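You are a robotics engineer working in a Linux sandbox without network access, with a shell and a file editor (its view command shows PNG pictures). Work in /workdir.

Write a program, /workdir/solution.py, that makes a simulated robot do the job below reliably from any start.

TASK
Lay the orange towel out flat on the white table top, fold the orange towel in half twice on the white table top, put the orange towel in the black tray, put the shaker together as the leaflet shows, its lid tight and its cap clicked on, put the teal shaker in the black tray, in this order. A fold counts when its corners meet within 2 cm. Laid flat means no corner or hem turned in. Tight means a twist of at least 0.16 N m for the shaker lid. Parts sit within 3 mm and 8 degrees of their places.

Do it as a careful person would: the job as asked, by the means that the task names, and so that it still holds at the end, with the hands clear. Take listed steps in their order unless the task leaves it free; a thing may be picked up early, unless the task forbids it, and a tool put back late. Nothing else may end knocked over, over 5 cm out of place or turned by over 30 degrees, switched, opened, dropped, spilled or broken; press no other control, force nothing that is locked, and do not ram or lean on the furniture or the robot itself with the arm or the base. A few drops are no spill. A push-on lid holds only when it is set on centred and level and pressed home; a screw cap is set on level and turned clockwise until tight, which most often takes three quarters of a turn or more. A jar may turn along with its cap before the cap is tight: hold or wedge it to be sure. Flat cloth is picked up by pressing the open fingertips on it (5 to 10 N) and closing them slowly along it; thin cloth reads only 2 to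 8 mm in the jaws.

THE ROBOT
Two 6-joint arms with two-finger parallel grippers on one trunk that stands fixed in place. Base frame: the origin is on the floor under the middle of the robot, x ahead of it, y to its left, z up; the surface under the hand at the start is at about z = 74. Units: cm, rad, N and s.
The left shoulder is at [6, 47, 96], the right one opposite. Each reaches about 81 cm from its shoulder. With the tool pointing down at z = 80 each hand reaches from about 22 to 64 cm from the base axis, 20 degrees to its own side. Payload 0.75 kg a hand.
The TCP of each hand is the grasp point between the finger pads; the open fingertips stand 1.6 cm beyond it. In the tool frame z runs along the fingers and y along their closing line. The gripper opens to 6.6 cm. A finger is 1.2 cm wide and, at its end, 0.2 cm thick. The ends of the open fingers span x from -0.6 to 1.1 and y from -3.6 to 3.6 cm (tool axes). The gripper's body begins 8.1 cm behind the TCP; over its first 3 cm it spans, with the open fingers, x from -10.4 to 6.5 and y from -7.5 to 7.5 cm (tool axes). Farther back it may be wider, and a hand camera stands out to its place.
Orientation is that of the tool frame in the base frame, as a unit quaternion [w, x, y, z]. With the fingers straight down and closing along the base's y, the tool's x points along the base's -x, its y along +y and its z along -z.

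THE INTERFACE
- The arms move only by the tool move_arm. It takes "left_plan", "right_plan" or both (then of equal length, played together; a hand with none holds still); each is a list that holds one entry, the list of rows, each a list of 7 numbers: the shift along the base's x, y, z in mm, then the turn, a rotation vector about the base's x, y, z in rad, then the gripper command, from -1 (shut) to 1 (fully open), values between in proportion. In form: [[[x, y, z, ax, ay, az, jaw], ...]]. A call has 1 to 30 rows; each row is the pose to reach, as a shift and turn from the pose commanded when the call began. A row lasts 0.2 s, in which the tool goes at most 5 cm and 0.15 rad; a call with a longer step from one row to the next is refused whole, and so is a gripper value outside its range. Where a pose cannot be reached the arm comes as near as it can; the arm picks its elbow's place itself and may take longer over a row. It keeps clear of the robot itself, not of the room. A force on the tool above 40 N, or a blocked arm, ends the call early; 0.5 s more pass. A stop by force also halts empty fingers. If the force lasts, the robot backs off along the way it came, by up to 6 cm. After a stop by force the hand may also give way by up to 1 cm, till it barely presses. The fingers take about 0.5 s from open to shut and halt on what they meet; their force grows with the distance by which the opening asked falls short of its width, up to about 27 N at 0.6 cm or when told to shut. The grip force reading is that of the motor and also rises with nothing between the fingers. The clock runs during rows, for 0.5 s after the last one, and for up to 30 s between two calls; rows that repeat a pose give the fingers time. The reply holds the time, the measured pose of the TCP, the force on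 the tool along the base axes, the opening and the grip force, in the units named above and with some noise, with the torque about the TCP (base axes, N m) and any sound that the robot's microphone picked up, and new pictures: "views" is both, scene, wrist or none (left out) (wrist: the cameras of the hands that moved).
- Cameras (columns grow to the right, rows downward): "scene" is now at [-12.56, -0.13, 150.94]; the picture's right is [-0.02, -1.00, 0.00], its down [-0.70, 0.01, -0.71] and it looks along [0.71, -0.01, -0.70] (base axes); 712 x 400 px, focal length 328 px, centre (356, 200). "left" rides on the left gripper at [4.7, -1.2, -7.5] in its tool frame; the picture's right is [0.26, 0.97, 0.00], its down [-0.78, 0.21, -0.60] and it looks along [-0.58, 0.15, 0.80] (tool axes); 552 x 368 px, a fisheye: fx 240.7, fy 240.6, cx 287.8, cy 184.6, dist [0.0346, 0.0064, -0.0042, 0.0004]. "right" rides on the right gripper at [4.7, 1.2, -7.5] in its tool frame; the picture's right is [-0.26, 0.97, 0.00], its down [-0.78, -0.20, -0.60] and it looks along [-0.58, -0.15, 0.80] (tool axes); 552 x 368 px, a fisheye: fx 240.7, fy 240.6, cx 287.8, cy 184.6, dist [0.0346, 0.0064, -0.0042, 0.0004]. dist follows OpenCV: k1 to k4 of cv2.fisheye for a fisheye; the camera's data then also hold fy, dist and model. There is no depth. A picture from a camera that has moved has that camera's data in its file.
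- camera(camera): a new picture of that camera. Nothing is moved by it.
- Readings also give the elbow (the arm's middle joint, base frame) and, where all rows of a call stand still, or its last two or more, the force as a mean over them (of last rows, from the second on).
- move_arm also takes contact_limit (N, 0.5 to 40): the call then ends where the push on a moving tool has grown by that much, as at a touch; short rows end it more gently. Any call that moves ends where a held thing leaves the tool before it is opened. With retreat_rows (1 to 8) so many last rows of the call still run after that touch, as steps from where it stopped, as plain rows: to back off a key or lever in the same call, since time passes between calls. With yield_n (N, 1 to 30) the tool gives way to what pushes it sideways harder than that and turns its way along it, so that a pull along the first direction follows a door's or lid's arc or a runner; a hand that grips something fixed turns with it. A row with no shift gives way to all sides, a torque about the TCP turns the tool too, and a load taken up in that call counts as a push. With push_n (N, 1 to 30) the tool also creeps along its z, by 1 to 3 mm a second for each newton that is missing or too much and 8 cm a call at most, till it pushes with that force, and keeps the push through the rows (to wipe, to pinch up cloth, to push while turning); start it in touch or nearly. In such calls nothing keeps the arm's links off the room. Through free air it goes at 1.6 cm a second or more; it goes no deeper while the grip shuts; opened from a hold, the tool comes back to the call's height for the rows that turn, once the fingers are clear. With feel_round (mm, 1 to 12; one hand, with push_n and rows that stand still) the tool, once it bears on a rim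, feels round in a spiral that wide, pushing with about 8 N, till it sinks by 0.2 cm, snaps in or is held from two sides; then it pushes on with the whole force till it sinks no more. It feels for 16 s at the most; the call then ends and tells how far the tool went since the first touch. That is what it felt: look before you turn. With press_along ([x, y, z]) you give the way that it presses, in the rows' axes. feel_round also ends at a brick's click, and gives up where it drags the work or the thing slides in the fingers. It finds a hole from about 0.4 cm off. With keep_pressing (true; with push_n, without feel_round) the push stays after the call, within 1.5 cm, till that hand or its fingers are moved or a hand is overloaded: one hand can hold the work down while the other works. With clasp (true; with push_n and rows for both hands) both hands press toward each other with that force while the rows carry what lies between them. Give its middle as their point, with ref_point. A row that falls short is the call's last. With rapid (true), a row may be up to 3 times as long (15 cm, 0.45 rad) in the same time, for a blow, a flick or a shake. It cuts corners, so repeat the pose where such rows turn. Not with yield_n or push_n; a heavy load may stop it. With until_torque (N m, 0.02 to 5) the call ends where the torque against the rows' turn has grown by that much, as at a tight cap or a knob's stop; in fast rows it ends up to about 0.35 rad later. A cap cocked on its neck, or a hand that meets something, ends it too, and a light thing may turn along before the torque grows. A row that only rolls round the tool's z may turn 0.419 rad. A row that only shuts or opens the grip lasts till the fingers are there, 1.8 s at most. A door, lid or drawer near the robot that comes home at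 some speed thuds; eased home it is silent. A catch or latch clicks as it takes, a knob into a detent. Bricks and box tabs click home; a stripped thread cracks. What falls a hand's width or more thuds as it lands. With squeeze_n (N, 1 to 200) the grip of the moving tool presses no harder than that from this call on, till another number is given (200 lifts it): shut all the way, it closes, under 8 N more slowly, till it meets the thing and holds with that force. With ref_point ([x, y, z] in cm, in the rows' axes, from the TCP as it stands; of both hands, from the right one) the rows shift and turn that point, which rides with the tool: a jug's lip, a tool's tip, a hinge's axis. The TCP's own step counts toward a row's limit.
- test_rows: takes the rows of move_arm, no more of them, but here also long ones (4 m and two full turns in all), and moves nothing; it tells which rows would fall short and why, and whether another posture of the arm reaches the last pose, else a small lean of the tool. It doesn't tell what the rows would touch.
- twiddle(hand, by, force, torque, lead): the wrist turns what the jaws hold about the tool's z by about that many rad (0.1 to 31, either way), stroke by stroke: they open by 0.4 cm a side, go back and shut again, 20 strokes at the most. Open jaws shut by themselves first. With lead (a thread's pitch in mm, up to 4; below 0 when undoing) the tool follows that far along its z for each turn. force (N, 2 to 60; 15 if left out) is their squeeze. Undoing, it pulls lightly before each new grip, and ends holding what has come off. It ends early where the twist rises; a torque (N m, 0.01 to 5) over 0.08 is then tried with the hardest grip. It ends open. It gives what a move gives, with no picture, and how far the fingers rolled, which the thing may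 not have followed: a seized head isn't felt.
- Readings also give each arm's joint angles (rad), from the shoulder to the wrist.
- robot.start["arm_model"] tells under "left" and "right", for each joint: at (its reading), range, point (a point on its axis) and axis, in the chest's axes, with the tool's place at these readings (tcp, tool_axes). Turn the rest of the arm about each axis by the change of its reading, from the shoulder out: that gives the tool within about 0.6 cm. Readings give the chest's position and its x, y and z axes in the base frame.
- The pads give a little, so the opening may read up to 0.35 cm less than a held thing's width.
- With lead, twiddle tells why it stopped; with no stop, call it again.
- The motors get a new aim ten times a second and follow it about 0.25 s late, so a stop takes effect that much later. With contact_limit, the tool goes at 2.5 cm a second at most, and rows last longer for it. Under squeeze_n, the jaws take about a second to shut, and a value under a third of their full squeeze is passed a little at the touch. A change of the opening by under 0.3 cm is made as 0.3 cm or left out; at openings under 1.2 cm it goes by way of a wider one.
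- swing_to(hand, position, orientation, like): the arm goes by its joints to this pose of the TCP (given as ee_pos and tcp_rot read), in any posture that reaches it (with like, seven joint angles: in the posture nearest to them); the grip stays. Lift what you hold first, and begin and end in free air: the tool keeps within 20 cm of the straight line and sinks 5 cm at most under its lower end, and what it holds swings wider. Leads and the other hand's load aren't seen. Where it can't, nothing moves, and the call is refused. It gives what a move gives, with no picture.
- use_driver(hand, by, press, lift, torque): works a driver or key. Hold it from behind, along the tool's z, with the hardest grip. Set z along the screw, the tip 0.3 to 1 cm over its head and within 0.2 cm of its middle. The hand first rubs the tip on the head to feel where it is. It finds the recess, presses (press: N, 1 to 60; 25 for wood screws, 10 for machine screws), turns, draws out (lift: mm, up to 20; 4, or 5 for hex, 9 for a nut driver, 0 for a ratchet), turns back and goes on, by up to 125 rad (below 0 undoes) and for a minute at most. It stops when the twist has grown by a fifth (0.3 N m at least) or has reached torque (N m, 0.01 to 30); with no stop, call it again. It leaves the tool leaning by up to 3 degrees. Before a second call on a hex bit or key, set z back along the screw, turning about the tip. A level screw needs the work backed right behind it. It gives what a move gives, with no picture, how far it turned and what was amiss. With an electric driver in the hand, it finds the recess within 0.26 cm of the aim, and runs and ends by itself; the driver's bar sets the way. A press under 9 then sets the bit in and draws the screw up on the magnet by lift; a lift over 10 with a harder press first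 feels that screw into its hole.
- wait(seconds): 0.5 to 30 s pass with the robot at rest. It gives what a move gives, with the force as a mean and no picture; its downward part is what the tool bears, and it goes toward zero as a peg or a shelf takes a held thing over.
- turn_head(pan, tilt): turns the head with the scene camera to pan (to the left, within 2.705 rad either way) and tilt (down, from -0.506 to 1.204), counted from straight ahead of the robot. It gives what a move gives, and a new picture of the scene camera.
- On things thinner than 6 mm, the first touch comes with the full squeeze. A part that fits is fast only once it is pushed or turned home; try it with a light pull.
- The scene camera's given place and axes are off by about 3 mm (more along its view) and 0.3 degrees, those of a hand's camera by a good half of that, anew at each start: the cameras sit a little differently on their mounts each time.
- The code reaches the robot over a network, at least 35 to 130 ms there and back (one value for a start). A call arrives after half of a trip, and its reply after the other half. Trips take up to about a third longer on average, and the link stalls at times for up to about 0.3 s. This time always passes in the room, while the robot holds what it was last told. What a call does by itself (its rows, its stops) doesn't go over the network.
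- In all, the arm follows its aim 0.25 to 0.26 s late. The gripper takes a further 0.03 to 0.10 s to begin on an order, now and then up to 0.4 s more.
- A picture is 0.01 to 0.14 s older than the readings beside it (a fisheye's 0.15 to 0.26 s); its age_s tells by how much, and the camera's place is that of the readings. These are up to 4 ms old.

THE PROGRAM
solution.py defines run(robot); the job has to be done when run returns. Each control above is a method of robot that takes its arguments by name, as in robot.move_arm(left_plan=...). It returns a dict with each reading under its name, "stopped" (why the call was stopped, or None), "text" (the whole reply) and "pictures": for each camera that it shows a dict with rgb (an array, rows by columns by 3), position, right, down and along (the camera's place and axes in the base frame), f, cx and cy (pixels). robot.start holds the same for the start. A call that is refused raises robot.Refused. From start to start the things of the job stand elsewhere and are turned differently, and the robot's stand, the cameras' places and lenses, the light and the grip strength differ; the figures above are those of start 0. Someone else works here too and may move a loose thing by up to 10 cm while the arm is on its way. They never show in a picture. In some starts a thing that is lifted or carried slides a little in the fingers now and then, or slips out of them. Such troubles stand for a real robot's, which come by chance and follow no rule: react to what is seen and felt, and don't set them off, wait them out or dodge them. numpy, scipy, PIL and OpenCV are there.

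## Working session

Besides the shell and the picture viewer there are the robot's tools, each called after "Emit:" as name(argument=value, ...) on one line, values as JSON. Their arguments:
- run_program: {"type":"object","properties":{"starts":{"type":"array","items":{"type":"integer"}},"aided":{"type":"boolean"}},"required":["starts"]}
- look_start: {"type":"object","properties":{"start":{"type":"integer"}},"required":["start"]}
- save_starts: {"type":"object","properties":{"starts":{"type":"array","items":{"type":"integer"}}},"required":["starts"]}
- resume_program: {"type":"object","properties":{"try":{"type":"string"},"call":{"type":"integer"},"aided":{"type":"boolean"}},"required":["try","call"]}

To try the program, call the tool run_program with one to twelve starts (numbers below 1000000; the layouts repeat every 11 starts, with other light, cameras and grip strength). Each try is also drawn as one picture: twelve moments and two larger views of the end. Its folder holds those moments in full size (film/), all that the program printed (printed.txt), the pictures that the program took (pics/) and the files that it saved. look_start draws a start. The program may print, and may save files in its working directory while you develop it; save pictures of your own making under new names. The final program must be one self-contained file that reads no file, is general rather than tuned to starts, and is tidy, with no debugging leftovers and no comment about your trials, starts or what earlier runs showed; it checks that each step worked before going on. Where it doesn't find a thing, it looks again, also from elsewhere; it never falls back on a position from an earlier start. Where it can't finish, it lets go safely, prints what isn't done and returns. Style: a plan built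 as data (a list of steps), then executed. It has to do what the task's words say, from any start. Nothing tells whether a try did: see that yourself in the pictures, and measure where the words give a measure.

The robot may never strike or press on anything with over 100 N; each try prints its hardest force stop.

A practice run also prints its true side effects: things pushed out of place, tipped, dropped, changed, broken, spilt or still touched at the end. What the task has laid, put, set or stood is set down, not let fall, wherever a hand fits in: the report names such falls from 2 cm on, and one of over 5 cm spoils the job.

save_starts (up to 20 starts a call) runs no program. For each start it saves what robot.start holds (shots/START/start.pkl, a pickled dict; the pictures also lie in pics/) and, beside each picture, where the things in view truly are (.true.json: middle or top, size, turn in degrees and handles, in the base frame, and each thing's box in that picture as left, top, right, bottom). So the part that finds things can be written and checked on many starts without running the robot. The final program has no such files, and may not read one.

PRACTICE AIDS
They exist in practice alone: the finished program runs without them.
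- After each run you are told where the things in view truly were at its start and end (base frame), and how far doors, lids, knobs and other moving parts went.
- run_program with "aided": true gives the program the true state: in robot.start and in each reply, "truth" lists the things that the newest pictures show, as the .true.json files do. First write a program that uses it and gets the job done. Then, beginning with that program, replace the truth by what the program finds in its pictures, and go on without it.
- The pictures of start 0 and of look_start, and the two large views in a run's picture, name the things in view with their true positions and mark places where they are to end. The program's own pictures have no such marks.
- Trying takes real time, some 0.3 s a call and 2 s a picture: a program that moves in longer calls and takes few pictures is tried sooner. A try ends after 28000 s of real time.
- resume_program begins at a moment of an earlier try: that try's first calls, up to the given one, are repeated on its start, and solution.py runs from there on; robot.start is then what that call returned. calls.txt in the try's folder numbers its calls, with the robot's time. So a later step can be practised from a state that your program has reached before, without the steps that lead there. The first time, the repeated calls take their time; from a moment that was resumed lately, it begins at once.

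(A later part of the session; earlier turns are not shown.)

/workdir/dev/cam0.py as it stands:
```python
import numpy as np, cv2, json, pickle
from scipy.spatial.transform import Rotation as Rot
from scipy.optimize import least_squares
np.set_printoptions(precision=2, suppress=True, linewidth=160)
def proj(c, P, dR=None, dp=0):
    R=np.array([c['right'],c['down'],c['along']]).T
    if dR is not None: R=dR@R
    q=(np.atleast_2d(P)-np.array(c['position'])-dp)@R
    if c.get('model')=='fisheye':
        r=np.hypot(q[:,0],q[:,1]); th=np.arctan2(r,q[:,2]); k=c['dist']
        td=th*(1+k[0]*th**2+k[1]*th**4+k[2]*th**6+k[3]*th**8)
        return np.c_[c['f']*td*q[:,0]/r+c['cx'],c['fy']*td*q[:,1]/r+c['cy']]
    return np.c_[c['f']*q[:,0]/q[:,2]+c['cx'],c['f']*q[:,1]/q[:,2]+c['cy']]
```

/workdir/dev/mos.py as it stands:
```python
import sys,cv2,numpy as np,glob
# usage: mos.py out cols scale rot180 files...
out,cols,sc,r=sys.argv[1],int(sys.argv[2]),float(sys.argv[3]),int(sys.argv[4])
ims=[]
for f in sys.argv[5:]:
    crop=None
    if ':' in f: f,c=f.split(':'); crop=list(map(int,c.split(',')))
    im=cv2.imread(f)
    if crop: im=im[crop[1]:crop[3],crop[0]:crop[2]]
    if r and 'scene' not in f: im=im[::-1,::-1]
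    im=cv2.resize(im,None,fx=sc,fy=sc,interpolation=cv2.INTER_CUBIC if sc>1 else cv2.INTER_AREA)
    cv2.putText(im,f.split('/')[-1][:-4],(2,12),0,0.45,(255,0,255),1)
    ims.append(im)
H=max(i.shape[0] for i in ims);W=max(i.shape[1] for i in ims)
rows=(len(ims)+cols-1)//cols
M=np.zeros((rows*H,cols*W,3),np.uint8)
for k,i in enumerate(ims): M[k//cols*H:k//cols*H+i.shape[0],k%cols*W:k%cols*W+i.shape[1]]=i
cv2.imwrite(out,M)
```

```bash
cd /workdir
cat > dev/base1.py <<'E'
import numpy as np, cv2, pickle, os, sys, time
from scipy.spatial.transform import Rotation as Rot
np.set_printoptions(precision=2, suppress=True, linewidth=160)
DOWN = np.diag([-1., 1., -1.])
def quat2R(q): return Rot.from_quat([q[1], q[2], q[3], q[0]]).as_matrix()
def R2quat(R):
    q = Rot.from_matrix(R).as_quat(); return [q[3], q[0], q[1], q[2]]
def expm(v): return cv2.Rodrigues(np.asarray(v, float))[0]
def logm(R): return Rot.from_matrix(R).as_rotvec()
def rot(axis, deg):
    a = np.array(axis, float); return expm(a / np.linalg.norm(a) * np.radians(deg))
def tool(yaw=0, lean=0, lean_dir=None):
    d = np.radians(yaw if lean_dir is None else lean_dir)
    return rot([np.sin(d), -np.cos(d), 0], lean) @ rot([0, 0, 1], yaw) @ DOWN
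class Kin:
    def __init__(s, m, chest):
        k = [i for i, a in enumerate(m['axis']) if np.linalg.norm(a) > .5]; s.k = k
        s.at = np.array(m['at'])[k]; s.rng = np.array(m['range'])[k]
        s.pt = np.array(m['point'])[k] + chest; s.ax = np.array(m['axis'])[k]; s.ax /= np.linalg.norm(s.ax, axis=1)[:, None]
        s.tcp = np.array(m['tcp']) + chest; s.R0 = Rot.from_matrix(np.array(m['tool_axes']).T).as_matrix()
    def fk(s, q):
        R = np.eye(3); t = np.zeros(3); A = []; P = []
        for a, p, d in zip(s.ax, s.pt, q - s.at):
            A.append(R @ a); P.append(R @ p + t)
            Q = expm(a * d); t = t + R @ (p - Q @ p); R = R @ Q
        p = R @ s.tcp + t; A = np.array(A)
        return p, R @ s.R0, np.vstack([np.cross(A, p - np.array(P)).T, A.T])
    def ik(s, p, R, q):
        q = np.array(q, float); lo = s.rng[:, 0] + .05; hi = s.rng[:, 1] - .05; lo[2] = .45
        for _ in range(60):
            p1, R1, J = s.fk(q); e = np.r_[p - p1, 20 * logm(R @ R1.T)]; J[3:] *= 20
            if np.linalg.norm(e) < .02: break
            d = J.T @ np.linalg.solve(J @ J.T + 1. * np.eye(6), e)
            q = np.clip(q + d * min(1, .3 / abs(d).max()), lo, hi)
        return q, np.linalg.norm(e)
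class Bot:
    def __init__(s, robot):
        s.r = robot; s.last = robot.start; s.log = []
        s.cmd = {h: (s.pos(h), s.R(h)) for h in ('left', 'right')}
        s.jaw = {'left': 1., 'right': 1.}
        s.kin = {h: Kin(robot.start['arm_model'][h], np.array(s.last['chest position'])) for h in s.cmd} if 'arm_model' in robot.start else None
    def pos(s, h): return np.array(s.last[h + '_ee_pos'], float)
    def R(s, h): return quat2R(s.last[h + '_tcp_rot'])
    def q(s, h): return np.array(s.last[h + '_joint angles'])[[0, 1, 3, 4, 5, 6]]
    def rows(s, h, p, R, jaw, n):
        p0, R0 = s.cmd[h]
        rv = Rot.from_matrix(R @ R0.T).as_rotvec()
        return [list(map(float, [*((p - p0) * 10 * k / n), *(rv * k / n), jaw])) for k in range(1, n + 1)]
    def go(s, h, p=None, R=None, jaw=None, step=3., hold=2, quiet=False, **kw):
        p0, R0 = s.cmd[h]
        p = p0 if p is None else np.array(p, float); R = R0 if R is None else R
        if s.kin and s.kin[h].ik(p, R, s.q(h))[1] > .1: print('unreachable', p); return
        jaw = s.jaw[h] if jaw is None else jaw
        n = int(max(1, np.ceil(np.linalg.norm(p - p0) / step), np.ceil(Rot.from_matrix(R @ R0.T).magnitude() / .13)))
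        rows = s.rows(h, p, R, jaw, n); rows += [rows[-1]] * min(hold, 30 - n)
        s.last = s.r.move_arm(**{h + '_plan': [rows]}, **kw)
        s.cmd[h] = (p, R); s.jaw[h] = jaw
        s.last['cmd'] = dict(s.cmd)
        s.log.append(s.last)
        if not quiet: print(h, 'cmd', p, 'err', s.pos(h) - p, 'ang', np.degrees(Rot.from_matrix(s.R(h) @ R.T).as_rotvec()), 'F', s.last.get(h + '_mean force', s.last[h + '_ft_force']), 'open', s.last[h+'_opening'], s.last['stopped'] or '')
        return s.last
    def save(s): pickle.dump(s.log, open('log.pkl', 'wb'))
E
cat dev/base1.py > solution.py; cat >> solution.py <<'E'
def run(robot):
    b = Bot(robot); t0 = time.time()
    b.log.append(robot.start)
    b.go('right', [30,-45,105], tool(0))
    b.go('left', [33,30,102], tool(0))
    rng = np.random.default_rng(1)
    for k in range(30):
        for _ in range(100):
            p = rng.uniform([25,5,97],[55,48,108]); yaw = rng.uniform(-100,60); 
            R = tool(yaw, rng.uniform(0,30), rng.uniform(0,360))
            look = R @ np.array([-.72,.15,.68]); hit = p + look * (p[2]+7-74) / max(1e-3,-look[2])
            if np.linalg.norm(hit[:2]-[43,30]) < 10 and b.kin['left'].ik(p,R,b.q('left'))[1] < .1: break
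        b.go('left', p, R, hold=3, views='wrist')
    print('real', time.time()-t0)
    b.go('left', [35,0,100], tool(-45))
    b.go('left', [35,0,78], tool(-45))
    for k in range(10): b.go('left', [35,0,77-.4*k], tool(-45), hold=3)
    b.go('left', [35,0,78], tool(-45))
    r = b.go('left', [35,0,73], tool(-45), contact_limit=4); print(r['text'])
    b.go('left', hold=3)
    b.cmd['left'] = (b.pos('left'), b.R('left'))
    b.go('left', [35,0,80], tool(-45))
    for k in range(8): b.go('left', [35+.1*k,0,80], tool(-45))
    for k in range(8): b.go('left', [35.7-.2*k,0,80], tool(-45))
    print('real', time.time()-t0)
    b.save()
E
```

```text
(no output)
```

Emit:
run_program(starts=[2])

```text
start 2: the program ran to its end; ended at 138 s after 63 calls; force stops 0; side effects: none; picture: runs/004_start2/film.png
truly, at the start (base frame, cm): orange towel middle [62.3, 12.7, 76.6], its own corners [[65.9, 21.6, 74.3], [59.9, 7.1, 74.3], [56.5, -2.1, 74.3], [67.8, 22.6, 75.3]], 23% lying open; white table top top [59.5, -9.0, 74.0], turned -90.0 degrees; black tray top [56.2, -45.7, 74.4], turned -88.0 degrees; teal shaker middle [47.0, 10.4, 81.5], turned -54.0 degrees; whisk ball middle [38.8, 8.2, 75.8], turned -98.0 degrees; yellow strainer middle [35.0, 29.1, 75.1], turned -82.0 degrees; carry ring middle [47.4, 30.8, 74.4], turned 14.0 degrees; shaker lid middle [60.6, 28.3, 76.3], turned 106.0 degrees; spout cap middle [44.4, 18.6, 74.8], turned 104.0 degrees; blue tap lever middle [42.7, 44.7, 74.8], turned -90.0 degrees
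truly, at the end (base frame, cm): orange towel middle [62.3, 12.7, 76.6], its own corners [[65.9, 21.6, 74.3], [59.9, 7.1, 74.3], [56.5, -2.1, 74.3], [67.8, 22.6, 75.3]], 23% lying open; white table top top [59.5, -9.0, 74.0], turned -90.0 degrees; black tray top [56.2, -45.7, 74.4], turned -88.0 degrees; teal shaker middle [47.0, 10.4, 81.5], turned -54.0 degrees; whisk ball middle [38.8, 8.2, 75.8], turned -98.0 degrees; yellow strainer middle [35.0, 29.1, 75.1], turned -82.0 degrees; carry ring middle [47.4, 30.8, 74.4], turned 14.0 degrees; shaker lid middle [60.6, 28.3, 76.3], turned 106.0 degrees; spout cap middle [44.4, 18.6, 74.8], turned 104.0 degrees; black tray middle [56.2, -45.7, 75.4], turned -88.0 degrees; folded blue t-shirt middle [44.5, -72.7, 79.2], turned -90.0 degrees; folded blue t-shirt middle [44.5, -73.2, 77.1], turned -89.0 degrees; shaker leaflet middle [77.1, 13.0, 87.3], turned -91.0 degrees; folded blue t-shirt middle [44.5, -72.7, 75.0], turned -91.0 degrees
]
right_ft_force: [0.8, 0.3, -0.2]
right_moment: [-0.01, -0.01, 0.01]
right_opening: 6.59
right_grip_force: 0.1
right_joint angles: [0.068, -0.401, 0.0, 1.997, 0.016, 1.546, 0.066]
right_elbow: [-0.21, -47.4, 125.9]
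left joints allow a turn about the tool's z of: [3.142, -2.793]
chest position: [-0.0, 0.01, 96.0]
chest axes: [[1.0, 0.0, 0.0], [0.0, 1.0, 0.0], [0.0, 0.0, 1.0]]
head pan, tilt: [-0.035, 0.77]
stopped in row 1 (left hand): the force on the tool changed by as much as was asked; the commanded pose now lies on the row's line, as far along as the tool got
left cmd [35.  0. 73.] err [-0.28  0.74  3.42] ang [0.48 1.16 0.23] F [1.23, -2.13, -0.3] open 6.59 
left cmd [35.  0. 80.] err [-0.02  0.75 -1.2 ] ang [1.74 0.89 0.44] F [0.94, 0.0, -4.56] open 6.59 
left cmd [35.  0. 80.] err [-0.01  0.72 -1.15] ang [1.67 1.04 0.33] F [0.17, 0.76, -4.35] open 6.59 
left cmd [35.1  0.  80. ] err [-0.03  0.55 -0.88] ang [1.48 0.88 0.18] F [-0.79, 2.41, -3.72] open 6.59 
left cmd [35.2  0.  80. ] err [-0.07  0.45 -0.73] ang [1.29 0.71 0.08] F [-2.45, 4.07, -2.47] open 6.59 
left cmd [35.3  0.  80. ] err [-0.16  0.43 -0.7 ] ang [1.29 0.71 0.08] F [-1.65, 3.04, -2.38] open 6.59 
left cmd [35.4  0.  80. ] err [-0.2   0.33 -0.54] ang [ 1.14  0.65 -0.03] F [-3.81, 5.13, -1.73] open 6.59 
left cmd [35.5  0.  80. ] err [-0.29  0.32 -0.51] ang [ 0.99  0.58 -0.03] F [-3.37, 4.9, -1.5] open 6.59 
left cmd [35.6  0.  80. ] err [-0.34  0.24 -0.34] ang [ 0.99  0.58 -0.18] F [-4.15, 5.93, -1.28] open 6.59 
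left cmd [35.7  0.  80. ] err [-0.29  0.04 -0.03] ang [ 0.64  0.35 -0.18] F [-6.03, 8.8, 0.33] open 6.59 
left cmd [35.7  0.  80. ] err [-0.28  0.03 -0.02] ang [ 0.64  0.35 -0.18] F [-5.89, 8.79, 0.31] open 6.59 
left cmd [35.5  0.  80. ] err [-0.04 -0.01 -0.03] ang [ 0.45  0.19 -0.18] F [2.38, -4.52, 0.02] open 6.59 
left cmd [35.3  0.  80. ] err [ 0.1   0.07 -0.15] ang [ 0.6   0.25 -0.18] F [4.56, -7.31, -0.77] open 6.59 
left cmd [35.1  0.  80. ] err [ 0.17  0.25 -0.46] ang [ 0.84  0.52 -0.18] F [6.43, -9.4, -2.09] open 6.59 
left cmd [34.9  0.  80. ] err [ 0.2   0.21 -0.55] ang [ 0.94  0.48 -0.03] F [7.05, -9.49, -2.04] open 6.59 
left cmd [34.7  0.  80. ] err [ 0.18  0.32 -0.83] ang [ 1.14  0.65 -0.18] F [8.35, -12.0, -2.99] open 6.59 
left cmd [34.5  0.  80. ] err [ 0.1   0.32 -0.97] ang [ 1.29  0.71 -0.07] F [8.47, -12.78, -3.5] open 6.59 
left cmd [34.3  0.  80. ] err [ 0.27  0.31 -0.95] ang [ 1.29  0.71 -0.07] F [8.36, -12.53, -3.9] open 6.59 
real 91.74411177635193
```

```bash
cd /workdir; grep -E '^(left cmd|right cmd|real|unreach)' runs/004_start2/printed.txt | head -48 | cut -c1-170; P=runs/004_start2/pics; python3 dev/mos.py tmp/a.png 3 1 1 $(ls $P/*_left.png | sed -n '2,10p')
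```

```text
right cmd [ 30. -45. 105.] err [-0.17 -0.01  0.26] ang [0.57 0.11 0.23] F [5.42, 1.42, 2.61] open 6.59 
left cmd [ 33.  30. 102.] err [-0.07 -0.22  0.19] ang [-0.11  0.34  0.  ] F [5.95, -4.55, 1.8] open 6.59 
left cmd [ 43.61  15.75 101.39] err [0.07 0.16 0.09] ang [ 0.61 -0.4  -0.  ] F [-10.61, 7.08, -4.05] open 6.59 
left cmd [41.61 44.82 97.02] err [-0.05 -0.17 -0.05] ang [-0.84  2.62  0.56] F [9.7, -2.17, 0.17] open 6.59 
left cmd [ 36.09  10.6  102.02] err [0.19 0.09 0.21] ang [ 1.01 -0.51  0.17] F [-7.99, 7.98, -3.08] open 6.59 
left cmd [ 28.23  11.99 104.66] err [ 0.38  0.12 -0.32] ang [1.14 0.04 0.87] F [6.98, -7.65, 2.34] open 6.59 
left cmd [40.36 14.85 99.58] err [-0.3   0.08  0.18] ang [ 0.6  -0.29  0.07] F [-9.04, 6.56, -2.68] open 6.59 
left cmd [ 33.93  40.48 103.38] err [-0.06 -0.21  0.26] ang [-0.96  1.86  0.63] F [7.39, -2.47, 2.04] open 6.59 
left cmd [ 26.16  33.72 104.24] err [0.25 0.16 0.55] ang [-0.7  -0.18  0.46] F [6.63, -0.77, 2.45] open 6.59 
left cmd [42.28  8.31 97.98] err [-0.04  0.38  0.07] ang [ 0.73 -0.52  0.35] F [-8.72, 7.68, -2.74] open 6.59 
left cmd [ 31.06  46.87 105.88] err [ 0.15 -0.25  0.35] ang [-1.13  1.37  0.62] F [7.65, -1.18, 1.62] open 6.59 
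left cmd [ 26.76  41.94 101.01] err [ 0.08 -0.    0.57] ang [-1.17  1.53  0.56] F [5.69, -2.01, 1.54] open 6.59 
left cmd [ 28.52  16.56 100.7 ] err [-0.22  0.37  0.2 ] ang [ 0.61 -0.58  0.19] F [-3.73, 6.38, -2.12] open 6.59 
left cmd [ 28.13  39.37 106.22] err [ 0.11 -0.34  0.58] ang [-0.93  1.27  0.39] F [5.65, -4.18, 1.43] open 6.59 
left cmd [38.09 17.55 98.26] err [-0.02  0.12  0.56] ang [ 0.46 -0.91  0.39] F [0.75, 0.22, 3.16] open 6.59 
left cmd [28.52 20.28 97.38] err [-0.09  0.15  0.36] ang [-0.24 -0.23  1.42] F [-4.6, 3.72, -0.6] open 6.59 
left cmd [30.31 32.23 98.23] err [-0.1  -0.11  0.45] ang [-0.69  0.48  0.34] F [6.71, -3.59, 0.57] open 6.59 
left cmd [ 33.14  32.99 104.42] err [-0.22  0.05  0.47] ang [-0.56  0.22  0.43] F [-6.71, 0.81, -2.59] open 6.59 
left cmd [27.34 38.29 98.91] err [0.07 0.13 0.48] ang [-1.09  1.12  0.89] F [5.81, -1.0, 1.57] open 6.59 
left cmd [ 33.99  25.14 101.85] err [-0.03  0.45  0.31] ang [-0.39 -0.02  0.23] F [-6.43, 4.49, -2.69] open 6.59 
left cmd [ 31.01  31.17 106.66] err [ 0.36 -0.24  0.26] ang [-0.47  0.4   0.89] F [7.41, -3.76, 2.05] open 6.59 
left cmd [28.64 30.98 99.6 ] err [0.15 0.2  0.58] ang [-0.97  0.72  0.09] F [6.81, -3.96, 1.01] open 6.59 
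left cmd [48.57 22.74 99.8 ] err [-0.6  -0.14  0.22] ang [-0.66  1.35 -0.37] F [-8.32, 3.61, -2.11] open 6.59 
left cmd [ 29.53  39.76 100.34] err [ 0.12 -0.08  0.43] ang [-0.72  1.83  0.86] F [6.05, -2.59, 0.59] open 6.59 
left cmd [ 31.22  18.3  103.72] err [0.03 0.39 0.17] ang [ 0.82 -0.25  0.59] F [-4.3, 4.44, -2.59] open 6.59 
left cmd [ 28.35  13.54 105.08] err [0.01 0.43 0.24] ang [ 0.74 -0.4   1.26] F [-4.53, 5.11, -1.94] open 6.59 
left cmd [50.67 45.06 99.85] err [-0.32 -0.18  0.18] ang [-0.59  2.47 -0.07] F [-8.96, -0.15, -2.37] open 6.59 
left cmd [ 26.81  29.55 105.55] err [ 0.38 -0.03  0.34] ang [-0.44  0.94  0.81] F [7.58, -4.29, 1.5] open 6.59 
left cmd [ 37.04  23.6  105.62] err [-0.   -0.22  0.2 ] ang [ 0.47 -0.18  0.01] F [3.5, -2.05, 2.1] open 6.59 
left cmd [ 43.38   5.83 103.61] err [-0.14  0.31 -0.09] ang [ 0.66 -0.18  0.28] F [-7.81, 8.25, -3.28] open 6.59 
left cmd [ 33.71  16.28 102.2 ] err [-0.03 -0.2  -0.27] ang [ 1.05 -0.07  0.45] F [6.97, -6.6, 1.12] open 6.59 
left cmd [ 33.47  28.49 101.99] err [-0.03 -0.06  0.25] ang [0.82 0.11 0.48] F [6.94, -2.85, 1.61] open 6.59 
real 70.449866771698
unreachable [ 35.   0. 100.]
left cmd [35.  0. 78.] err [-0.22  0.68  0.19] ang [-0.07  1.02  0.44] F [-6.38, 9.91, 1.73] open 6.59 
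left cmd [35.  0. 77.] err [-0.19  0.7   0.18] ang [-0.03  1.13  0.44] F [-5.87, 9.59, 2.59] open 6.59 
left cmd [35.   0.  76.6] err [-0.21  0.66  0.15] ang [-0.03  1.13  0.44] F [-6.1, 9.72, 2.75] open 6.59 
left cmd [35.   0.  76.2] err [-0.21  0.66  0.13] ang [-0.03  1.13  0.44] F [-5.44, 9.3, 2.75] open 6.59 
left cmd [35.   0.  75.8] err [-0.17  0.55  0.3 ] ang [-0.22  0.96  0.44] F [-2.85, 5.09, 2.78] open 6.59 
left cmd [35.   0.  75.4] err [-0.19  0.61  0.3 ] ang [-0.07  1.02  0.44] F [-5.01, 7.95, 4.98] open 6.59 
left cmd [35.  0. 75.] err [-0.18  0.6   0.7 ] ang [-0.07  1.02  0.44] F [-6.48, 9.97, 9.83] open 6.59 
left cmd [35.   0.  74.6] err [-0.18  0.6   1.09] ang [-0.12  0.92  0.33] F [-5.69, 8.66, 14.3] open 6.59 
left cmd [35.   0.  74.2] err [-0.17  0.59  1.48] ang [-0.12  0.92  0.48] F [-10.68, 15.57, 19.7] open 6.59 
left cmd [35.   0.  73.8] err [-0.16  0.58  1.87] ang [-0.01  0.87  0.59] F [-10.02, 14.91, 23.92] open 6.59 
left cmd [35.   0.  73.4] err [-0.15  0.57  2.27] ang [-0.01  0.87  0.69] F [-12.63, 18.61, 27.13] open 6.59 
left cmd [35.  0. 78.] err [-0.46  1.03 -1.59] ang [1.36 1.79 0.18] F [1.49, -2.69, -4.53] open 6.59 
left cmd [35.  0. 73.] err [-0.27  0.73  3.42] ang [0.48 1.16 0.23] F [0.7, -1.3, 0.0] open 6.59 stopped in row 1 (left hand): the force on the tool changed by as much as
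left cmd [35.  0. 73.] err [-0.28  0.74  3.42] ang [0.48 1.16 0.23] F [1.23, -2.13, -0.3] open 6.59 
```

View /workdir/tmp/a.png

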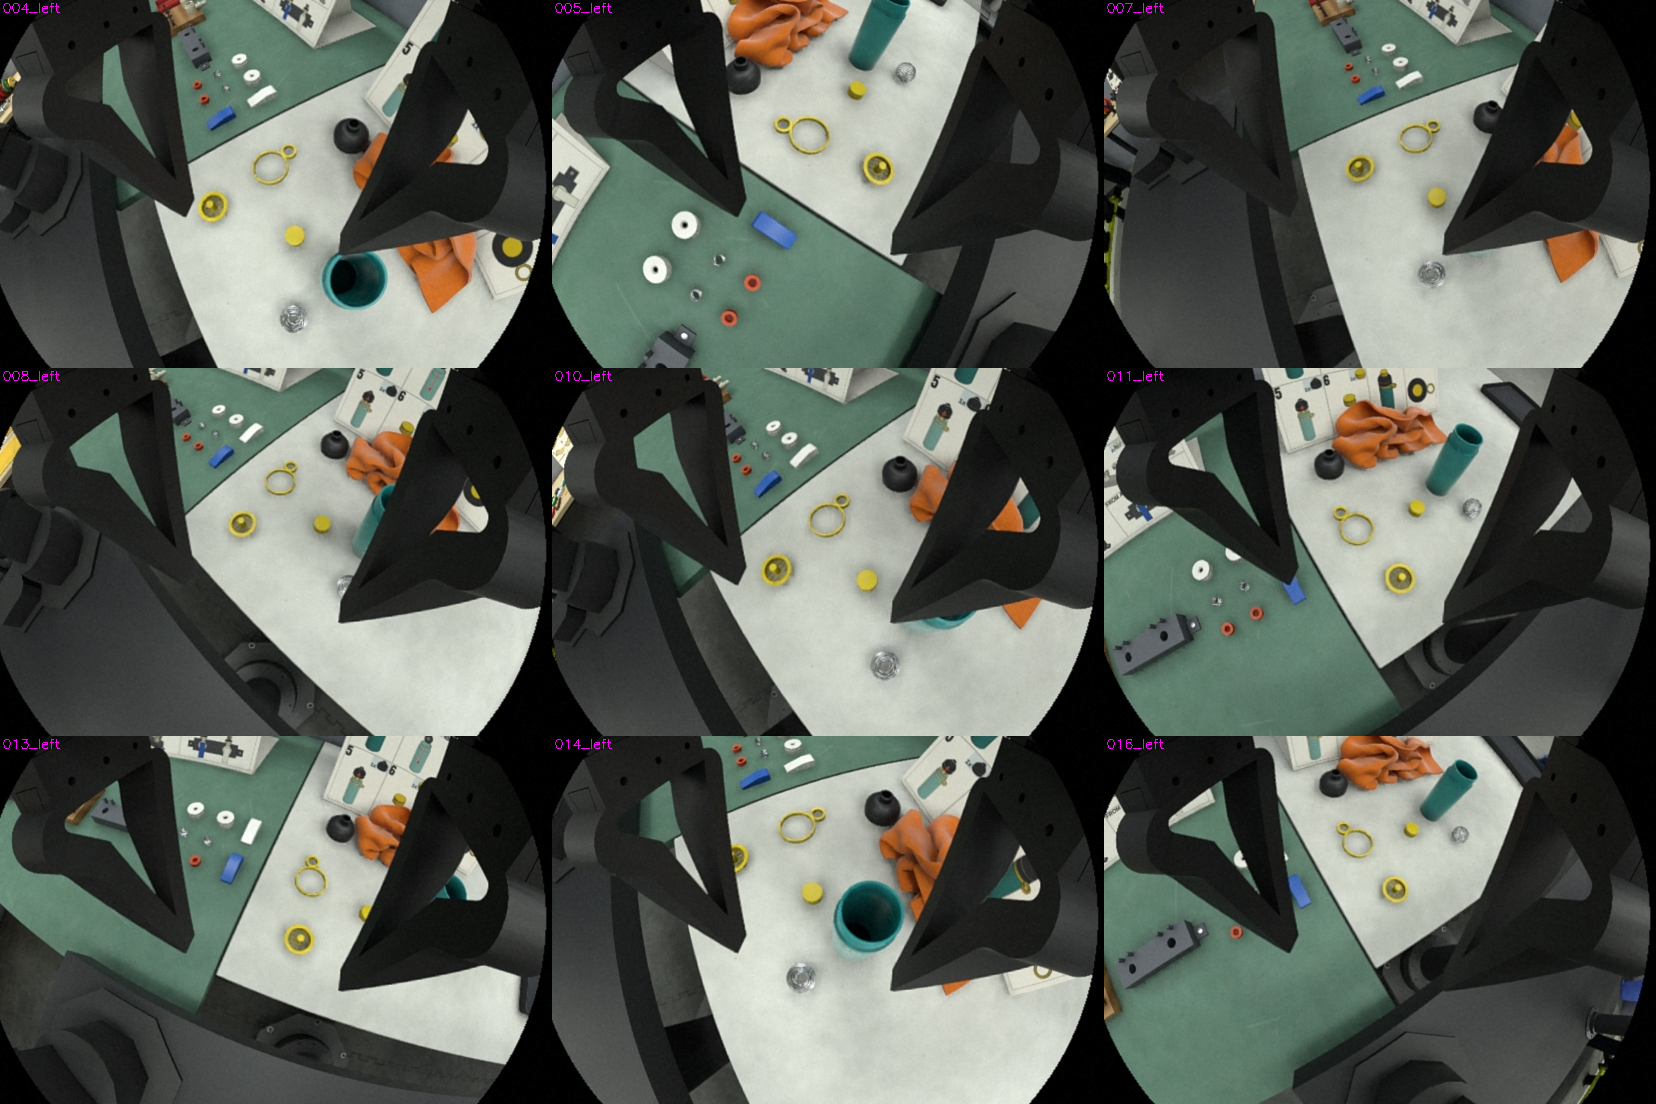

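```bash
cd /workdir; cat > tmp/e2.py <<'E'
import sys; sys.path.insert(0,'dev')
from cam0 import *
from base1 import *
log=pickle.load(open('runs/004_start2/log.pkl','rb'))
K=Kin(log[0]['arm_model']['left'],np.array(log[0]['chest position']))
L={'yellow':[[44.4,18.6,74.8],[35.0,29.1,74.6]],'orange':[[41.5,51.8,74.6],[41.5,57.3,74.6]],'blue':[[42.7,44.7,74.7]],'white':[[52.5,50.8,74.8],[52.5,57.8,74.8],[51.7,44.7,74.7]],'dark':[[60.6,28.3,75.7]]}
a=np.radians(14); d=np.array([np.cos(a),np.sin(a),0]); c=np.array([47.4,30.8,74.4])
L['hole']=[c-1.2*d,c+2.9*d]
def blobs(rgb):
    hsv=cv2.cvtColor(rgb,cv2.COLOR_RGB2HSV).astype(int); H,S,V=hsv[...,0],hsv[...,1],hsv[...,2]
    M={'yellow':(H>20)&(H<36)&(S>110)&(V>60),'orange':((H<12)|(H>175))&(S>110)&(V>60),'blue':(H>100)&(H<125)&(S>110)&(V>60),'white':(V>150)&(S<50),'dark':V<75}
    out={k:[] for k in L}
    for k,m in M.items():
        cs,hi=cv2.findContours(m.astype(np.uint8),cv2.RETR_CCOMP,cv2.CHAIN_APPROX_NONE)
        for c,h in zip(cs,hi[0] if hi is not None else []):
            A=cv2.contourArea(c)
            if A<20 or A>3000: continue
            if A<.85*cv2.contourArea(cv2.convexHull(c)): continue
            mm=cv2.moments(c); p=[mm['m10']/A+.5,mm['m01']/A+.5]
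            if h[3]<0: out[k].append(p)
            elif k=='yellow': out['hole'].append(p)
    return out
obs=[]
for r in log[1:]:
    if 'left' not in r['pictures']: continue
    c=r['pictures']['left']; B=blobs(c['rgb'])
    best=None
    P=np.vstack([L[k] for k in L]); kind=sum([[k]*len(L[k]) for k in L],[])
    uv=proj(c,P)
    cand=[np.array(b)-u for u,k in zip(uv,kind) for b in B[k] if np.linalg.norm(np.array(b)-u)<25]
    def match(uv,tol):
        m=[]
        for i,(u,k) in enumerate(zip(uv,kind)):
            if not B[k]: continue
            dd=np.linalg.norm(np.array(B[k])-u,axis=1)
            if dd.min()<tol: m.append((i,B[k][dd.argmin()]))
        return m
    m=max((match(uv+s,6) for s in cand),key=len)
    pr=lambda x,P:proj(c,P,expm(np.radians(x[:3])),x[3:])
    for it in range(2):
        I=[i for i,_ in m]; U=np.array([u for _,u in m])
        s=least_squares(lambda x:np.r_[(pr(x,P[I])-U).ravel(),x[3:]*.3],np.zeros(6),loss='soft_l1',f_scale=.7)
        m=match(pr(s.x,P),3)
    q=np.array(r['left_joint angles'])[[0,1,3,4,5,6]]; Rt=quat2R(r['left_tcp_rot']); pt=np.array(r['left_ee_pos'])
    dR=expm(np.radians(s.x[:3])); tcp=c['position']+s.x[3:]+dR@(pt-c['position'])
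    print(len(m),'rot',s.x[:3],'tool',Rt.T@s.x[:3],'dtcp',tcp-pt,'res %.2f'%np.sqrt(np.mean(s.fun**2)),'q',q)
    obs.append(dict(q=q,R=Rt,p=pt,cam={k:v for k,v in c.items() if k!='rgb'},P=P[[i for i,_ in m]],U=np.array([u for _,u in m]),x=s.x,cmd=r['cmd']['left']))
pickle.dump(obs,open('tmp/obs.pkl','wb'))
print('friction')
qp=None
for r in log[2:]:
    q=np.array(r['left_joint angles'])[[0,1,3,4,5,6]]; qc,_=K.ik(*r['cmd']['left'],q); qm,_=K.ik(np.array(r['left_ee_pos']),quat2R(r['left_tcp_rot']),q)
    if qp is not None and 'left' in r['pictures']: print(np.sign(q-qp).astype(int),np.round(1000*(qc-qm)).astype(int),np.round(1000*(qm-q)).astype(int))
    qp=q
E
python3 tmp/e2.py
```

```text
9 rot [-0.6   2.24 -1.32] tool [-1.75  1.72  1.06] dtcp [ 1.25  0.27 -0.22] res 0.48 q [0.57 0.59 0.89 0.3  1.8  1.52]
8 rot [-1.18  1.2  -1.18] tool [ 1.04 -0.4   1.73] dtcp [ 0.34  0.21 -0.41] res 0.41 q [ 0.15  0.27  1.56 -0.16  1.68 -1.13]
9 rot [-0.5   2.15 -1.35] tool [-1.88  1.36  1.15] dtcp [1.22 0.23 0.11] res 0.45 q [0.76 0.48 1.04 0.28 1.72 1.8 ]
10 rot [-1.27  0.63 -1.53] tool [0.19 1.16 1.73] dtcp [0.45 0.62 0.53] res 0.71 q [0.85 0.23 1.35 0.31 1.64 1.43]
9 rot [-0.72  2.32 -1.32] tool [-1.41  1.99  1.3 ] dtcp [ 1.19  0.24 -0.01] res 0.47 q [0.64 0.56 1.   0.28 1.81 1.4 ]
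7 rot [-1.91  0.13 -1.52] tool [ 0.97 -0.96  2.03] dtcp [ 0.13  0.85 -0.37] res 0.59 q [ 0.23 -0.04  1.72  0.02  1.76 -0.59]
9 rot [-2.81  0.9  -1.92] tool [1.94 1.59 2.46] dtcp [0.55 1.57 0.53] res 0.61 q [ 0.35 -0.26  1.93  0.28  1.69  0.48]
7 rot [-1.57  2.69 -1.34] tool [-1.73  2.86  0.57] dtcp [1.36 0.36 0.92] res 0.43 q [0.67 0.55 1.09 0.41 1.43 1.59]
6 rot [-0.45 -1.28 -0.99] tool [-1.04 -0.83  1.02] dtcp [-0.75 -0.28 -0.39] res 0.22 q [ 0.04 -0.03  1.68 -0.03  2.   -0.81]
8 rot [-1.1  -0.19 -1.32] tool [-0.07 -0.99  1.42] dtcp [-0.08  0.33 -0.68] res 0.99 q [ 0.41 -0.25  2.04 -0.19  1.69 -0.55]
10 rot [-0.97  0.81 -1.58] tool [0.02 1.33 1.53] dtcp [0.43 0.59 0.58] res 0.70 q [0.88 0.03 1.72 0.1  1.35 1.58]
7 rot [-1.24 -0.24 -1.36] tool [-0.25 -1.15  1.44] dtcp [-0.27  0.6  -0.55] res 0.55 q [ 0.52 -0.13  1.77 -0.23  1.95 -0.5 ]
9 rot [-2.44  0.93 -1.78] tool [0.23 2.9  1.25] dtcp [0.44 1.08 1.27] res 0.73 q [0.58 0.12 1.72 0.4  1.09 1.35]
7 rot [-1.06 -0.54 -1.45] tool [ 0.29 -0.3   1.83] dtcp [-0.06  0.3  -0.21] res 0.64 q [0.65 0.18 1.7  0.39 1.58 0.7 ]
6 rot [-1.82 -2.88 -1.08] tool [ 1.29 -2.72  1.93] dtcp [-0.89  0.52 -1.42] res 0.51 q [ 0.39 -0.06  1.92  0.23  1.53  0.33]
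6 rot [-2.49 -3.   -1.58] tool [ 1.44 -2.4   3.14] dtcp [-1.15  1.13 -1.3 ] res 0.71 q [ 0.24 -0.03  1.72  0.38  1.74  0.17]
6 rot [-0.13 -1.08 -1.19] tool [-0.66 -0.8   1.23] dtcp [-0.34 -0.13 -0.51] res 0.26 q [ 0.31 -0.3   2.12  0.09  1.47 -0.33]
5 rot [-2.24 -3.38 -1.51] tool [ 1.43 -3.27  2.44] dtcp [-1.42  0.98 -1.07] res 0.34 q [0.52 0.15 1.55 0.24 1.71 0.49]
5 rot [-0.72 -2.29 -1.49] tool [-0.61 -2.    1.9 ] dtcp [-0.99  0.19 -0.9 ] res 0.40 q [0.39 0.02 1.58 0.28 1.9  0.15]
8 rot [-0.84 -0.9  -1.54] tool [ 0.12 -1.21  1.55] dtcp [-0.44  0.4  -0.36] res 0.51 q [ 0.6  -0.06  1.87  0.01  1.62  0.3 ]
3 rot [  0.36 -10.97  -0.19] tool [-6.41 -8.68  2.  ] dtcp [-4.72 -0.08 -1.56] res 0.73 q [ 0.51  0.26  1.45  0.03  1.16 -0.12]
8 rot [-0.81  2.36 -1.44] tool [ 1.89 -0.37  2.15] dtcp [0.95 0.39 0.08] res 0.39 q [ 0.5  -0.23  2.03 -0.25  1.55 -0.86]
10 rot [-1.6   0.79 -1.54] tool [0.11 1.75 1.57] dtcp [0.56 0.77 0.69] res 0.69 q [0.66 0.05 1.62 0.36 1.48 1.36]
8 rot [-1.6  -0.51 -1.57] tool [0.83 0.71 2.03] dtcp [-0.09  0.83  0.4 ] res 0.61 q [0.75 0.07 1.58 0.47 1.46 1.25]
6 rot [-0.21 -2.32 -1.12] tool [-2.33 -0.37  1.06] dtcp [-1.12 -0.01  0.01] res 0.26 q [ 0.06  0.27  1.41 -0.03  1.42 -1.46]
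6 rot [-0.66 -1.61 -1.36] tool [-1.1  -1.56  1.12] dtcp [-0.98  0.18 -0.72] res 0.29 q [ 0.64  0.03  1.61  0.08  1.99 -0.02]
10 rot [-1.55  0.75 -1.41] tool [-0.09  1.75  1.37] dtcp [0.73 0.75 0.31] res 0.67 q [0.41 0.13 1.5  0.48 1.61 1.18]
3 rot [1.36 3.64 2.31] tool [-3.07  0.66 -3.26] dtcp [ 5.26  1.   -2.26] res 0.92 q [0.78 0.43 1.11 0.17 1.23 1.49]
10 rot [-1.63  0.71 -1.51] tool [0.08 1.8  1.49] dtcp [0.49 0.68 0.74] res 0.75 q [0.65 0.15 1.57 0.41 1.4  1.35]
9 rot [-0.91  2.35 -1.37] tool [-1.82  2.21  0.14] dtcp [1.49 0.49 0.4 ] res 0.25 q [ 0.3  -0.17  1.97  0.52  1.28  1.16]
friction
[ 1  1 -1  1  1  1] [-1  1  4 12 -4 -2] [ 1  3 -5  1  4  0]
[-1 -1  1 -1 -1 -1] [  7 -28  32 -21 -45  11] [ 0 -1  2 -1 -1  2]
[ 1  1 -1  1  1  1] [ -3  -8  22  18 -18 -11] [-1  2  1  1  1  2]
[ 1 -1  1  1 -1 -1] [  4 -13   9  11  -8 -15] [1 1 0 1 1 1]
[-1  1 -1 -1  1 -1] [ -6  11 -12  10   0  -8] [ 0  0  0  1 -1  1]
[-1 -1  1 -1 -1 -1] [  8 -16  22 -24 -33   0] [-2  1 -1  1  1 -1]
[ 1 -1  1  1 -1  1] [ 17   2  16  -9 -13   6] [-2  0  0  1  1 -3]
[ 1  1 -1  1 -1  1] [  0  13 -15  16   4  -6] [ 0 -1  0  0 -1  1]
[-1 -1  1 -1  1 -1] [  6 -18  26 -22 -31  -2] [ 0  1  0  0 -1  1]
[ 1 -1  1 -1 -1  1] [ 23  -9  29 -23 -31  27] [ 0  2 -1 -1  0  2]
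[ 1  1 -1  1 -1  1] [ -6  14 -10  16  -5 -12] [ 0 -1  0  2 -1  2]
[-1 -1  1 -1  1 -1] [  8 -14  35 -21 -30  11] [ 0  0 -1  0  0  0]
[ 1  1 -1  1 -1  1] [ -6  14   2  21  -1 -20] [ 1 -1  1 -1  0  1]
[ 1  1 -1 -1  1 -1] [  6  18 -11  -7   6 -17] [ 0 -1  0  1 -1  1]
[-1 -1  1 -1 -1 -1] [  5   4   8 -14 -16   0] [-1  1  0  1  0  1]
[-1  1 -1  1  1 -1] [  7  10   1 -11 -12  -5] [ 1  0 -1 -1  0  0]
[ 1 -1  1 -1 -1 -1] [ 26  -5  18 -22 -27  13] [ 1 -1  1  0 -2  0]
[ 1  1 -1  1  1  1] [13 12 -7 -3 -4  9] [ 1  1 -1  0  0  1]
[-1 -1  1  1  1 -1] [  6 -13  22 -15  -9 -13] [ 0 -2  1  1 -2  0]
[ 1 -1  1 -1 -1  1] [ 20   3  16 -15 -20  22] [ 0  0 -1  0 -1  1]
[-1  1 -1  1 -1 -1] [  1   7  -1 -24 -21  10] [ 2  0  1  0  0 -1]
[-1 -1  1 -1  1 -1] [ 20 -17  33 -26 -33  20] [ 3  0  0 -1  1  1]
[ 1  1 -1  1 -1  1] [  2   7   0  14  -8 -14] [ 1  0 -1  0  0  0]
[ 1  1 -1  1 -1 -1] [  1  15  -7  15  -1 -25] [ 1  0 -1 -1  0  2]
[-1  1 -1 -1 -1 -1] [  1 -17  34 -14 -58   6] [ 0 -1  2  0 -1  1]
[ 1 -1  1  1  1  1] [ 17 -14  25 -15 -20   2] [0 1 1 1 0 0]
[-1  1 -1  1 -1  1] [ -9  -2  13   8  -5 -13] [0 0 0 1 0 0]
[ 1  1 -1 -1 -1  1] [ -2   9 -15  13   1  -7] [ 0 -1  3 -2 -4 -1]
[-1 -1  1  1  1 -1] [-12  -8   6  16   1 -23] [-1  1  1  0 -1  1]
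[-1 -1  1  1 -1 -1] [-10   2  11  17  -6 -29] [ 2  0  0 -3 -1  2]
```

```bash
cd /workdir; cat > tmp/e3.py <<'E'
import sys; sys.path.insert(0,'dev')
from cam0 import *
from base1 import *
log=pickle.load(open('runs/004_start2/log.pkl','rb'))
K=Kin(log[0]['arm_model']['left'],np.array(log[0]['chest position']))
obs=[o for o in pickle.load(open('tmp/obs.pkl','rb')) if len(o['P'])>=5]
allP=np.unique(np.vstack([o['P'] for o in obs]),axis=0)
for o in obs: o['I']=[np.linalg.norm(allP-p,axis=1).argmin() for p in o['P']]
def fit(name,n,model,prior):
    def res(x):
        out=[x[:n]*prior]; dP=x[n+6:].reshape(-1,3); out.append(dP.ravel()*8); out.append(x[n:n+3]*3); out.append(x[n+3:n+6]*2)
        for o in obs:
            p,R=model(o,x[:n]); c=o['cam']
            Rc=o['R'].T@np.array([c['right'],c['down'],c['along']]).T; pc=o['R'].T@(c['position']-o['p'])
            Rw=R@expm(np.radians(x[n:n+3]))@Rc
            cc=dict(c,position=p+R@(pc+x[n+3:n+6]),right=Rw[:,0],down=Rw[:,1],along=Rw[:,2])
            out.append((proj(cc,allP[o['I']]+dP[o['I']])-o['U']).ravel())
        return np.concatenate(out)
    s=least_squares(res,np.zeros(n+6+allP.size),loss='soft_l1',f_scale=.7)
    r=s.fun[n+6+allP.size:]
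    print(name,'rms %.2f med %.2f'%(np.sqrt(np.mean(r**2)),np.median(abs(r))),s.x[:n],'mount',s.x[n:n+6]); return s.x
def joint(o,dq):
    p0,R0,_=K.fk(o['q']); p1,R1,_=K.fk(o['q']+np.radians(dq)); return o['p']+p1-p0,R1@R0.T@o['R']
def grav(o):
    p,R,J=K.fk(o['q']); # lever arms of tool weight
    z=R[:,2]; Jc=J[:3]+np.cross(J[3:].T,-12*z-2*R[:,0]).T
    return -Jc[2]
fit('toolconst',6,lambda o,x:(o['p']+o['R']@x[3:],o['R']@expm(np.radians(x[:3]))),.01)
fit('baseconst',6,lambda o,x:(o['p']+x[3:],expm(np.radians(x[:3]))@o['R']),.01)
fit('joint',6,joint,.01)
fit('joint+grav',12,lambda o,x:joint(o,x[:6]+x[6:]*grav(o)/[30,30,30,8,8,2]),.01)
def m3(o,x):
    p,R=joint(o,x[:6]+x[6:12]*grav(o)/[30,30,30,8,8,2]); return p+x[12:15]+R@x[15:18],R
fit('joint+grav+pos',18,m3,.01)
def m4(o,x):
    p,R=joint(o,x[:6]+x[6:12]*grav(o)/[30,30,30,8,8,2]+x[12:18]*o['sg']); return p,R
qp=None
for r in log[2:]:
    q=np.array(r['left_joint angles'])[[0,1,3,4,5,6]]
    for o in obs:
        if np.allclose(o['q'],q): o['sg']=np.sign(q-qp)
    qp=q
fit('joint+grav+backlash',18,m4,.01)
fit('joint+sin',18,lambda o,x:joint(o,x[:6]+x[6:12]*np.sin(o['q'])+x[12:18]*np.cos(o['q'])),.05)
E
time python3 tmp/e3.py
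```

```text
toolconst rms 0.39 med 0.20 [-0.08 -0.14  1.38 -0.07 -0.04  0.21] mount [ 0.    0.   -0.01 -0.   -0.    0.  ]
baseconst rms 0.38 med 0.18 [-0.09  0.1  -0.31  0.09  0.1   0.02] mount [-0.05 -0.16  1.06 -0.07  0.01  0.26]
joint rms 0.37 med 0.17 [-0.01  0.23 -0.23 -0.04  0.23 -1.43] mount [ 0.02 -0.05 -0.   -0.12  0.04  0.15]
joint+grav rms 0.36 med 0.15 [-0.03  0.35 -0.07 -0.04  0.28 -1.4  -0.   -0.15 -0.21 -0.08  0.26  0.15] mount [-0.   -0.04  0.   -0.15  0.02  0.2 ]
joint+grav+pos rms 0.35 med 0.13 [-0.05 -0.71  0.72 -0.03  0.31 -1.37  0.    0.24 -0.57 -0.21  0.01  0.02  0.21 -0.09 -0.53 -0.07  0.01 -0.09] mount [-0.01 -0.04  0.   -0.   -0.   -0.  ]
joint+grav+backlash rms 0.36 med 0.14 [-0.04  0.35 -0.17 -0.03  0.31 -1.41  0.   -0.14 -0.14 -0.06  0.24  0.15 -0.01  0.04  0.03 -0.   -0.01 -0.01] mount [ 0.02 -0.04 -0.   -0.15  0.04  0.2 ]
joint+sin rms 0.36 med 0.13 [-0.27  0.3  -0.39 -0.07 -0.15 -1.43  0.01 -0.07  0.04  0.06  0.42 -0.04  0.28  0.06 -0.07  0.05  0.01  0.07] mount [ 0.04 -0.04 -0.   -0.14  0.05  0.1 ]
real	0m28.379s
user	0m35.667s
sys	0m0.080s
```

```bash
cd /workdir; cat dev/base1.py > solution.py; cat >> solution.py <<'E'
def run(robot):
    b = Bot(robot); t0 = time.time()
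    b.log.append(robot.start)
    b.go('right', [30,-45,105], tool(0), quiet=True)
    b.go('left', [33,30,102], tool(0), quiet=True)
    rng = np.random.default_rng(1)
    for k in range(24):
        for _ in range(100):
            p = rng.uniform([25,5,97],[55,48,108]); yaw = rng.uniform(-100,60); 
            R = tool(yaw, rng.uniform(0,35), rng.uniform(0,360))
            look = R @ np.array([-.72,.15,.68]); hit = p + look * (p[2]+7-74) / max(1e-3,-look[2])
            if np.linalg.norm(hit[:2]-[43,33]) < 10 and b.kin['left'].ik(p,R,b.q('left'))[1] < .1: break
        b.go('left', p, R, hold=3, views='wrist', quiet=True)
    b.go('left', [30,55,102], tool(0), quiet=True)
    p = np.array([40,-25,88.]); R = tool(20)
    for k in range(90):
        for _ in range(100):
            s = rng.choice([.3,1,3,8])
            p2 = np.clip(p + rng.normal(0,s,3), [28,-45,82],[60,-5,98]); R2 = R if rng.random()<.6 else tool(rng.uniform(-20,70), rng.uniform(0,25), rng.uniform(0,60))
            if b.kin['right'].ik(p2,R2,b.q('right'))[1] < .1: break
        p, R = p2, R2
        b.go('right', p, R, hold=3, quiet=True, step=2)
    b.save()
E
```

```text
(no output)
```

Emit:
run_program(starts=[7,10], aided=true)

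```text
start 7: the program ran to its end; ended at 262 s after 117 calls; force stops 0; side effects: none; picture: runs/005_start7/film.png
truly, at the start (base frame, cm): orange towel middle [62.5, 12.7, 76.5], its own corners [[65.9, 21.6, 74.3], [59.9, 7.1, 74.3], [56.5, -2.1, 74.3], [67.2, 23.5, 74.3]], 24% lying open; white table top top [59.5, -9.0, 74.0], turned -90.0 degrees; black tray top [46.1, -43.7, 74.4], turned -97.0 degrees; teal shaker middle [37.5, 13.1, 81.5], turned -81.0 degrees; whisk ball middle [29.5, 18.0, 75.8], turned -103.0 degrees; yellow strainer middle [36.9, 27.5, 75.1], turned -66.0 degrees; carry ring middle [50.6, 32.4, 74.4], turned -37.0 degrees; shaker lid middle [65.0, 31.1, 76.3], turned 123.0 degrees; spout cap middle [53.6, 18.7, 74.8], turned 100.0 degrees; blue tap lever middle [42.7, 44.7, 74.8], turned -90.0 degrees
truly, at the end (base frame, cm): orange towel middle [62.5, 12.7, 76.5], its own corners [[65.9, 21.6, 74.3], [59.9, 7.1, 74.3], [56.5, -2.1, 74.3], [67.2, 23.5, 74.3]], 24% lying open; white table top top [59.5, -9.0, 74.0], turned -90.0 degrees; black tray top [46.1, -43.7, 74.4], turned -97.0 degrees; teal shaker middle [37.5, 13.1, 81.5], turned -81.0 degrees; whisk ball middle [29.5, 18.0, 75.8], turned -103.0 degrees; yellow strainer middle [36.9, 27.5, 75.1], turned -66.0 degrees; carry ring middle [50.6, 32.4, 74.4], turned -37.0 degrees; shaker lid middle [65.0, 31.1, 76.3], turned 123.0 degrees; spout cap middle [53.6, 18.7, 74.8], turned 100.0 degrees; orange seal cup middle [41.5, 51.8, 74.6], turned -90.0 degrees; orange seal cup middle [41.5, 57.3, 74.6], turned -90.0 degrees; blue tap lever middle [42.7, 44.7, 74.8], turned -90.0 degrees; shaker leaflet middle [80.8, 7.3, 87.3], turned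 -91.0 degrees; screw bonnet middle [52.5, 57.8, 74.8], turned 90.0 degrees; screw bonnet middle [52.5, 50.8, 74.8], turned 90.0 degrees; white tap lever middle [51.7, 44.7, 74.8], turned -90.0 degrees

start 10: the program ran to its end; ended at 263 s after 117 calls; force stops 0; side effects: none; picture: runs/005_start10/film.png
truly, at the start (base frame, cm): orange towel middle [62.5, 12.7, 76.5], its own corners [[65.9, 21.6, 74.3], [59.9, 7.1, 74.3], [56.5, -2.1, 74.3], [67.2, 23.5, 74.3]], 24% lying open; white table top top [59.5, -9.0, 74.0], turned -90.0 degrees; black tray top [49.9, -41.2, 74.4], turned -97.0 degrees; teal shaker middle [44.3, 12.9, 81.5], turned -69.0 degrees; whisk ball middle [36.9, 22.1, 75.8], turned -103.0 degrees; yellow strainer middle [44.3, 30.7, 75.1], turned -95.0 degrees; carry ring middle [53.5, 25.0, 74.4], turned -10.0 degrees; shaker lid middle [65.9, 32.3, 76.3], turned 58.0 degrees; spout cap middle [32.7, 11.9, 74.8], turned 91.0 degrees; black tray middle [49.9, -41.2, 75.4], turned -97.0 degrees; blue tap lever middle [42.7, 44.7, 74.8], turned -90.0 degrees
truly, at the end (base frame, cm): orange towel middle [62.5, 12.7, 76.5], its own corners [[65.9, 21.6, 74.3], [59.9, 7.1, 74.3], [56.5, -2.1, 74.3], [67.2, 23.5, 74.3]], 24% lying open; white table top top [59.5, -9.0, 74.0], turned -90.0 degrees; black tray top [49.9, -41.2, 74.4], turned -97.0 degrees; teal shaker middle [44.3, 12.9, 81.5], turned -69.0 degrees; whisk ball middle [36.9, 22.1, 75.8], turned -103.0 degrees; yellow strainer middle [44.3, 30.7, 75.1], turned -95.0 degrees; carry ring middle [53.5, 25.0, 74.4], turned -10.0 degrees; shaker lid middle [65.9, 32.3, 76.3], turned 58.0 degrees; spout cap middle [32.7, 11.9, 74.8], turned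 91.0 degrees; orange seal cup middle [41.5, 51.8, 74.6], turned -90.0 degrees; orange seal cup middle [41.5, 57.3, 74.6], turned -90.0 degrees; blue tap lever middle [42.7, 44.7, 74.8], turned -90.0 degrees; coil spring middle [46.5, 51.7, 74.7], turned -90.0 degrees; shaker leaflet middle [81.6, 3.3, 87.3], turned -89.0 degrees; screw bonnet middle [52.5, 57.8, 74.8], turned 90.0 degrees; screw bonnet middle [52.5, 50.8, 74.8], turned 90.0 degrees
```

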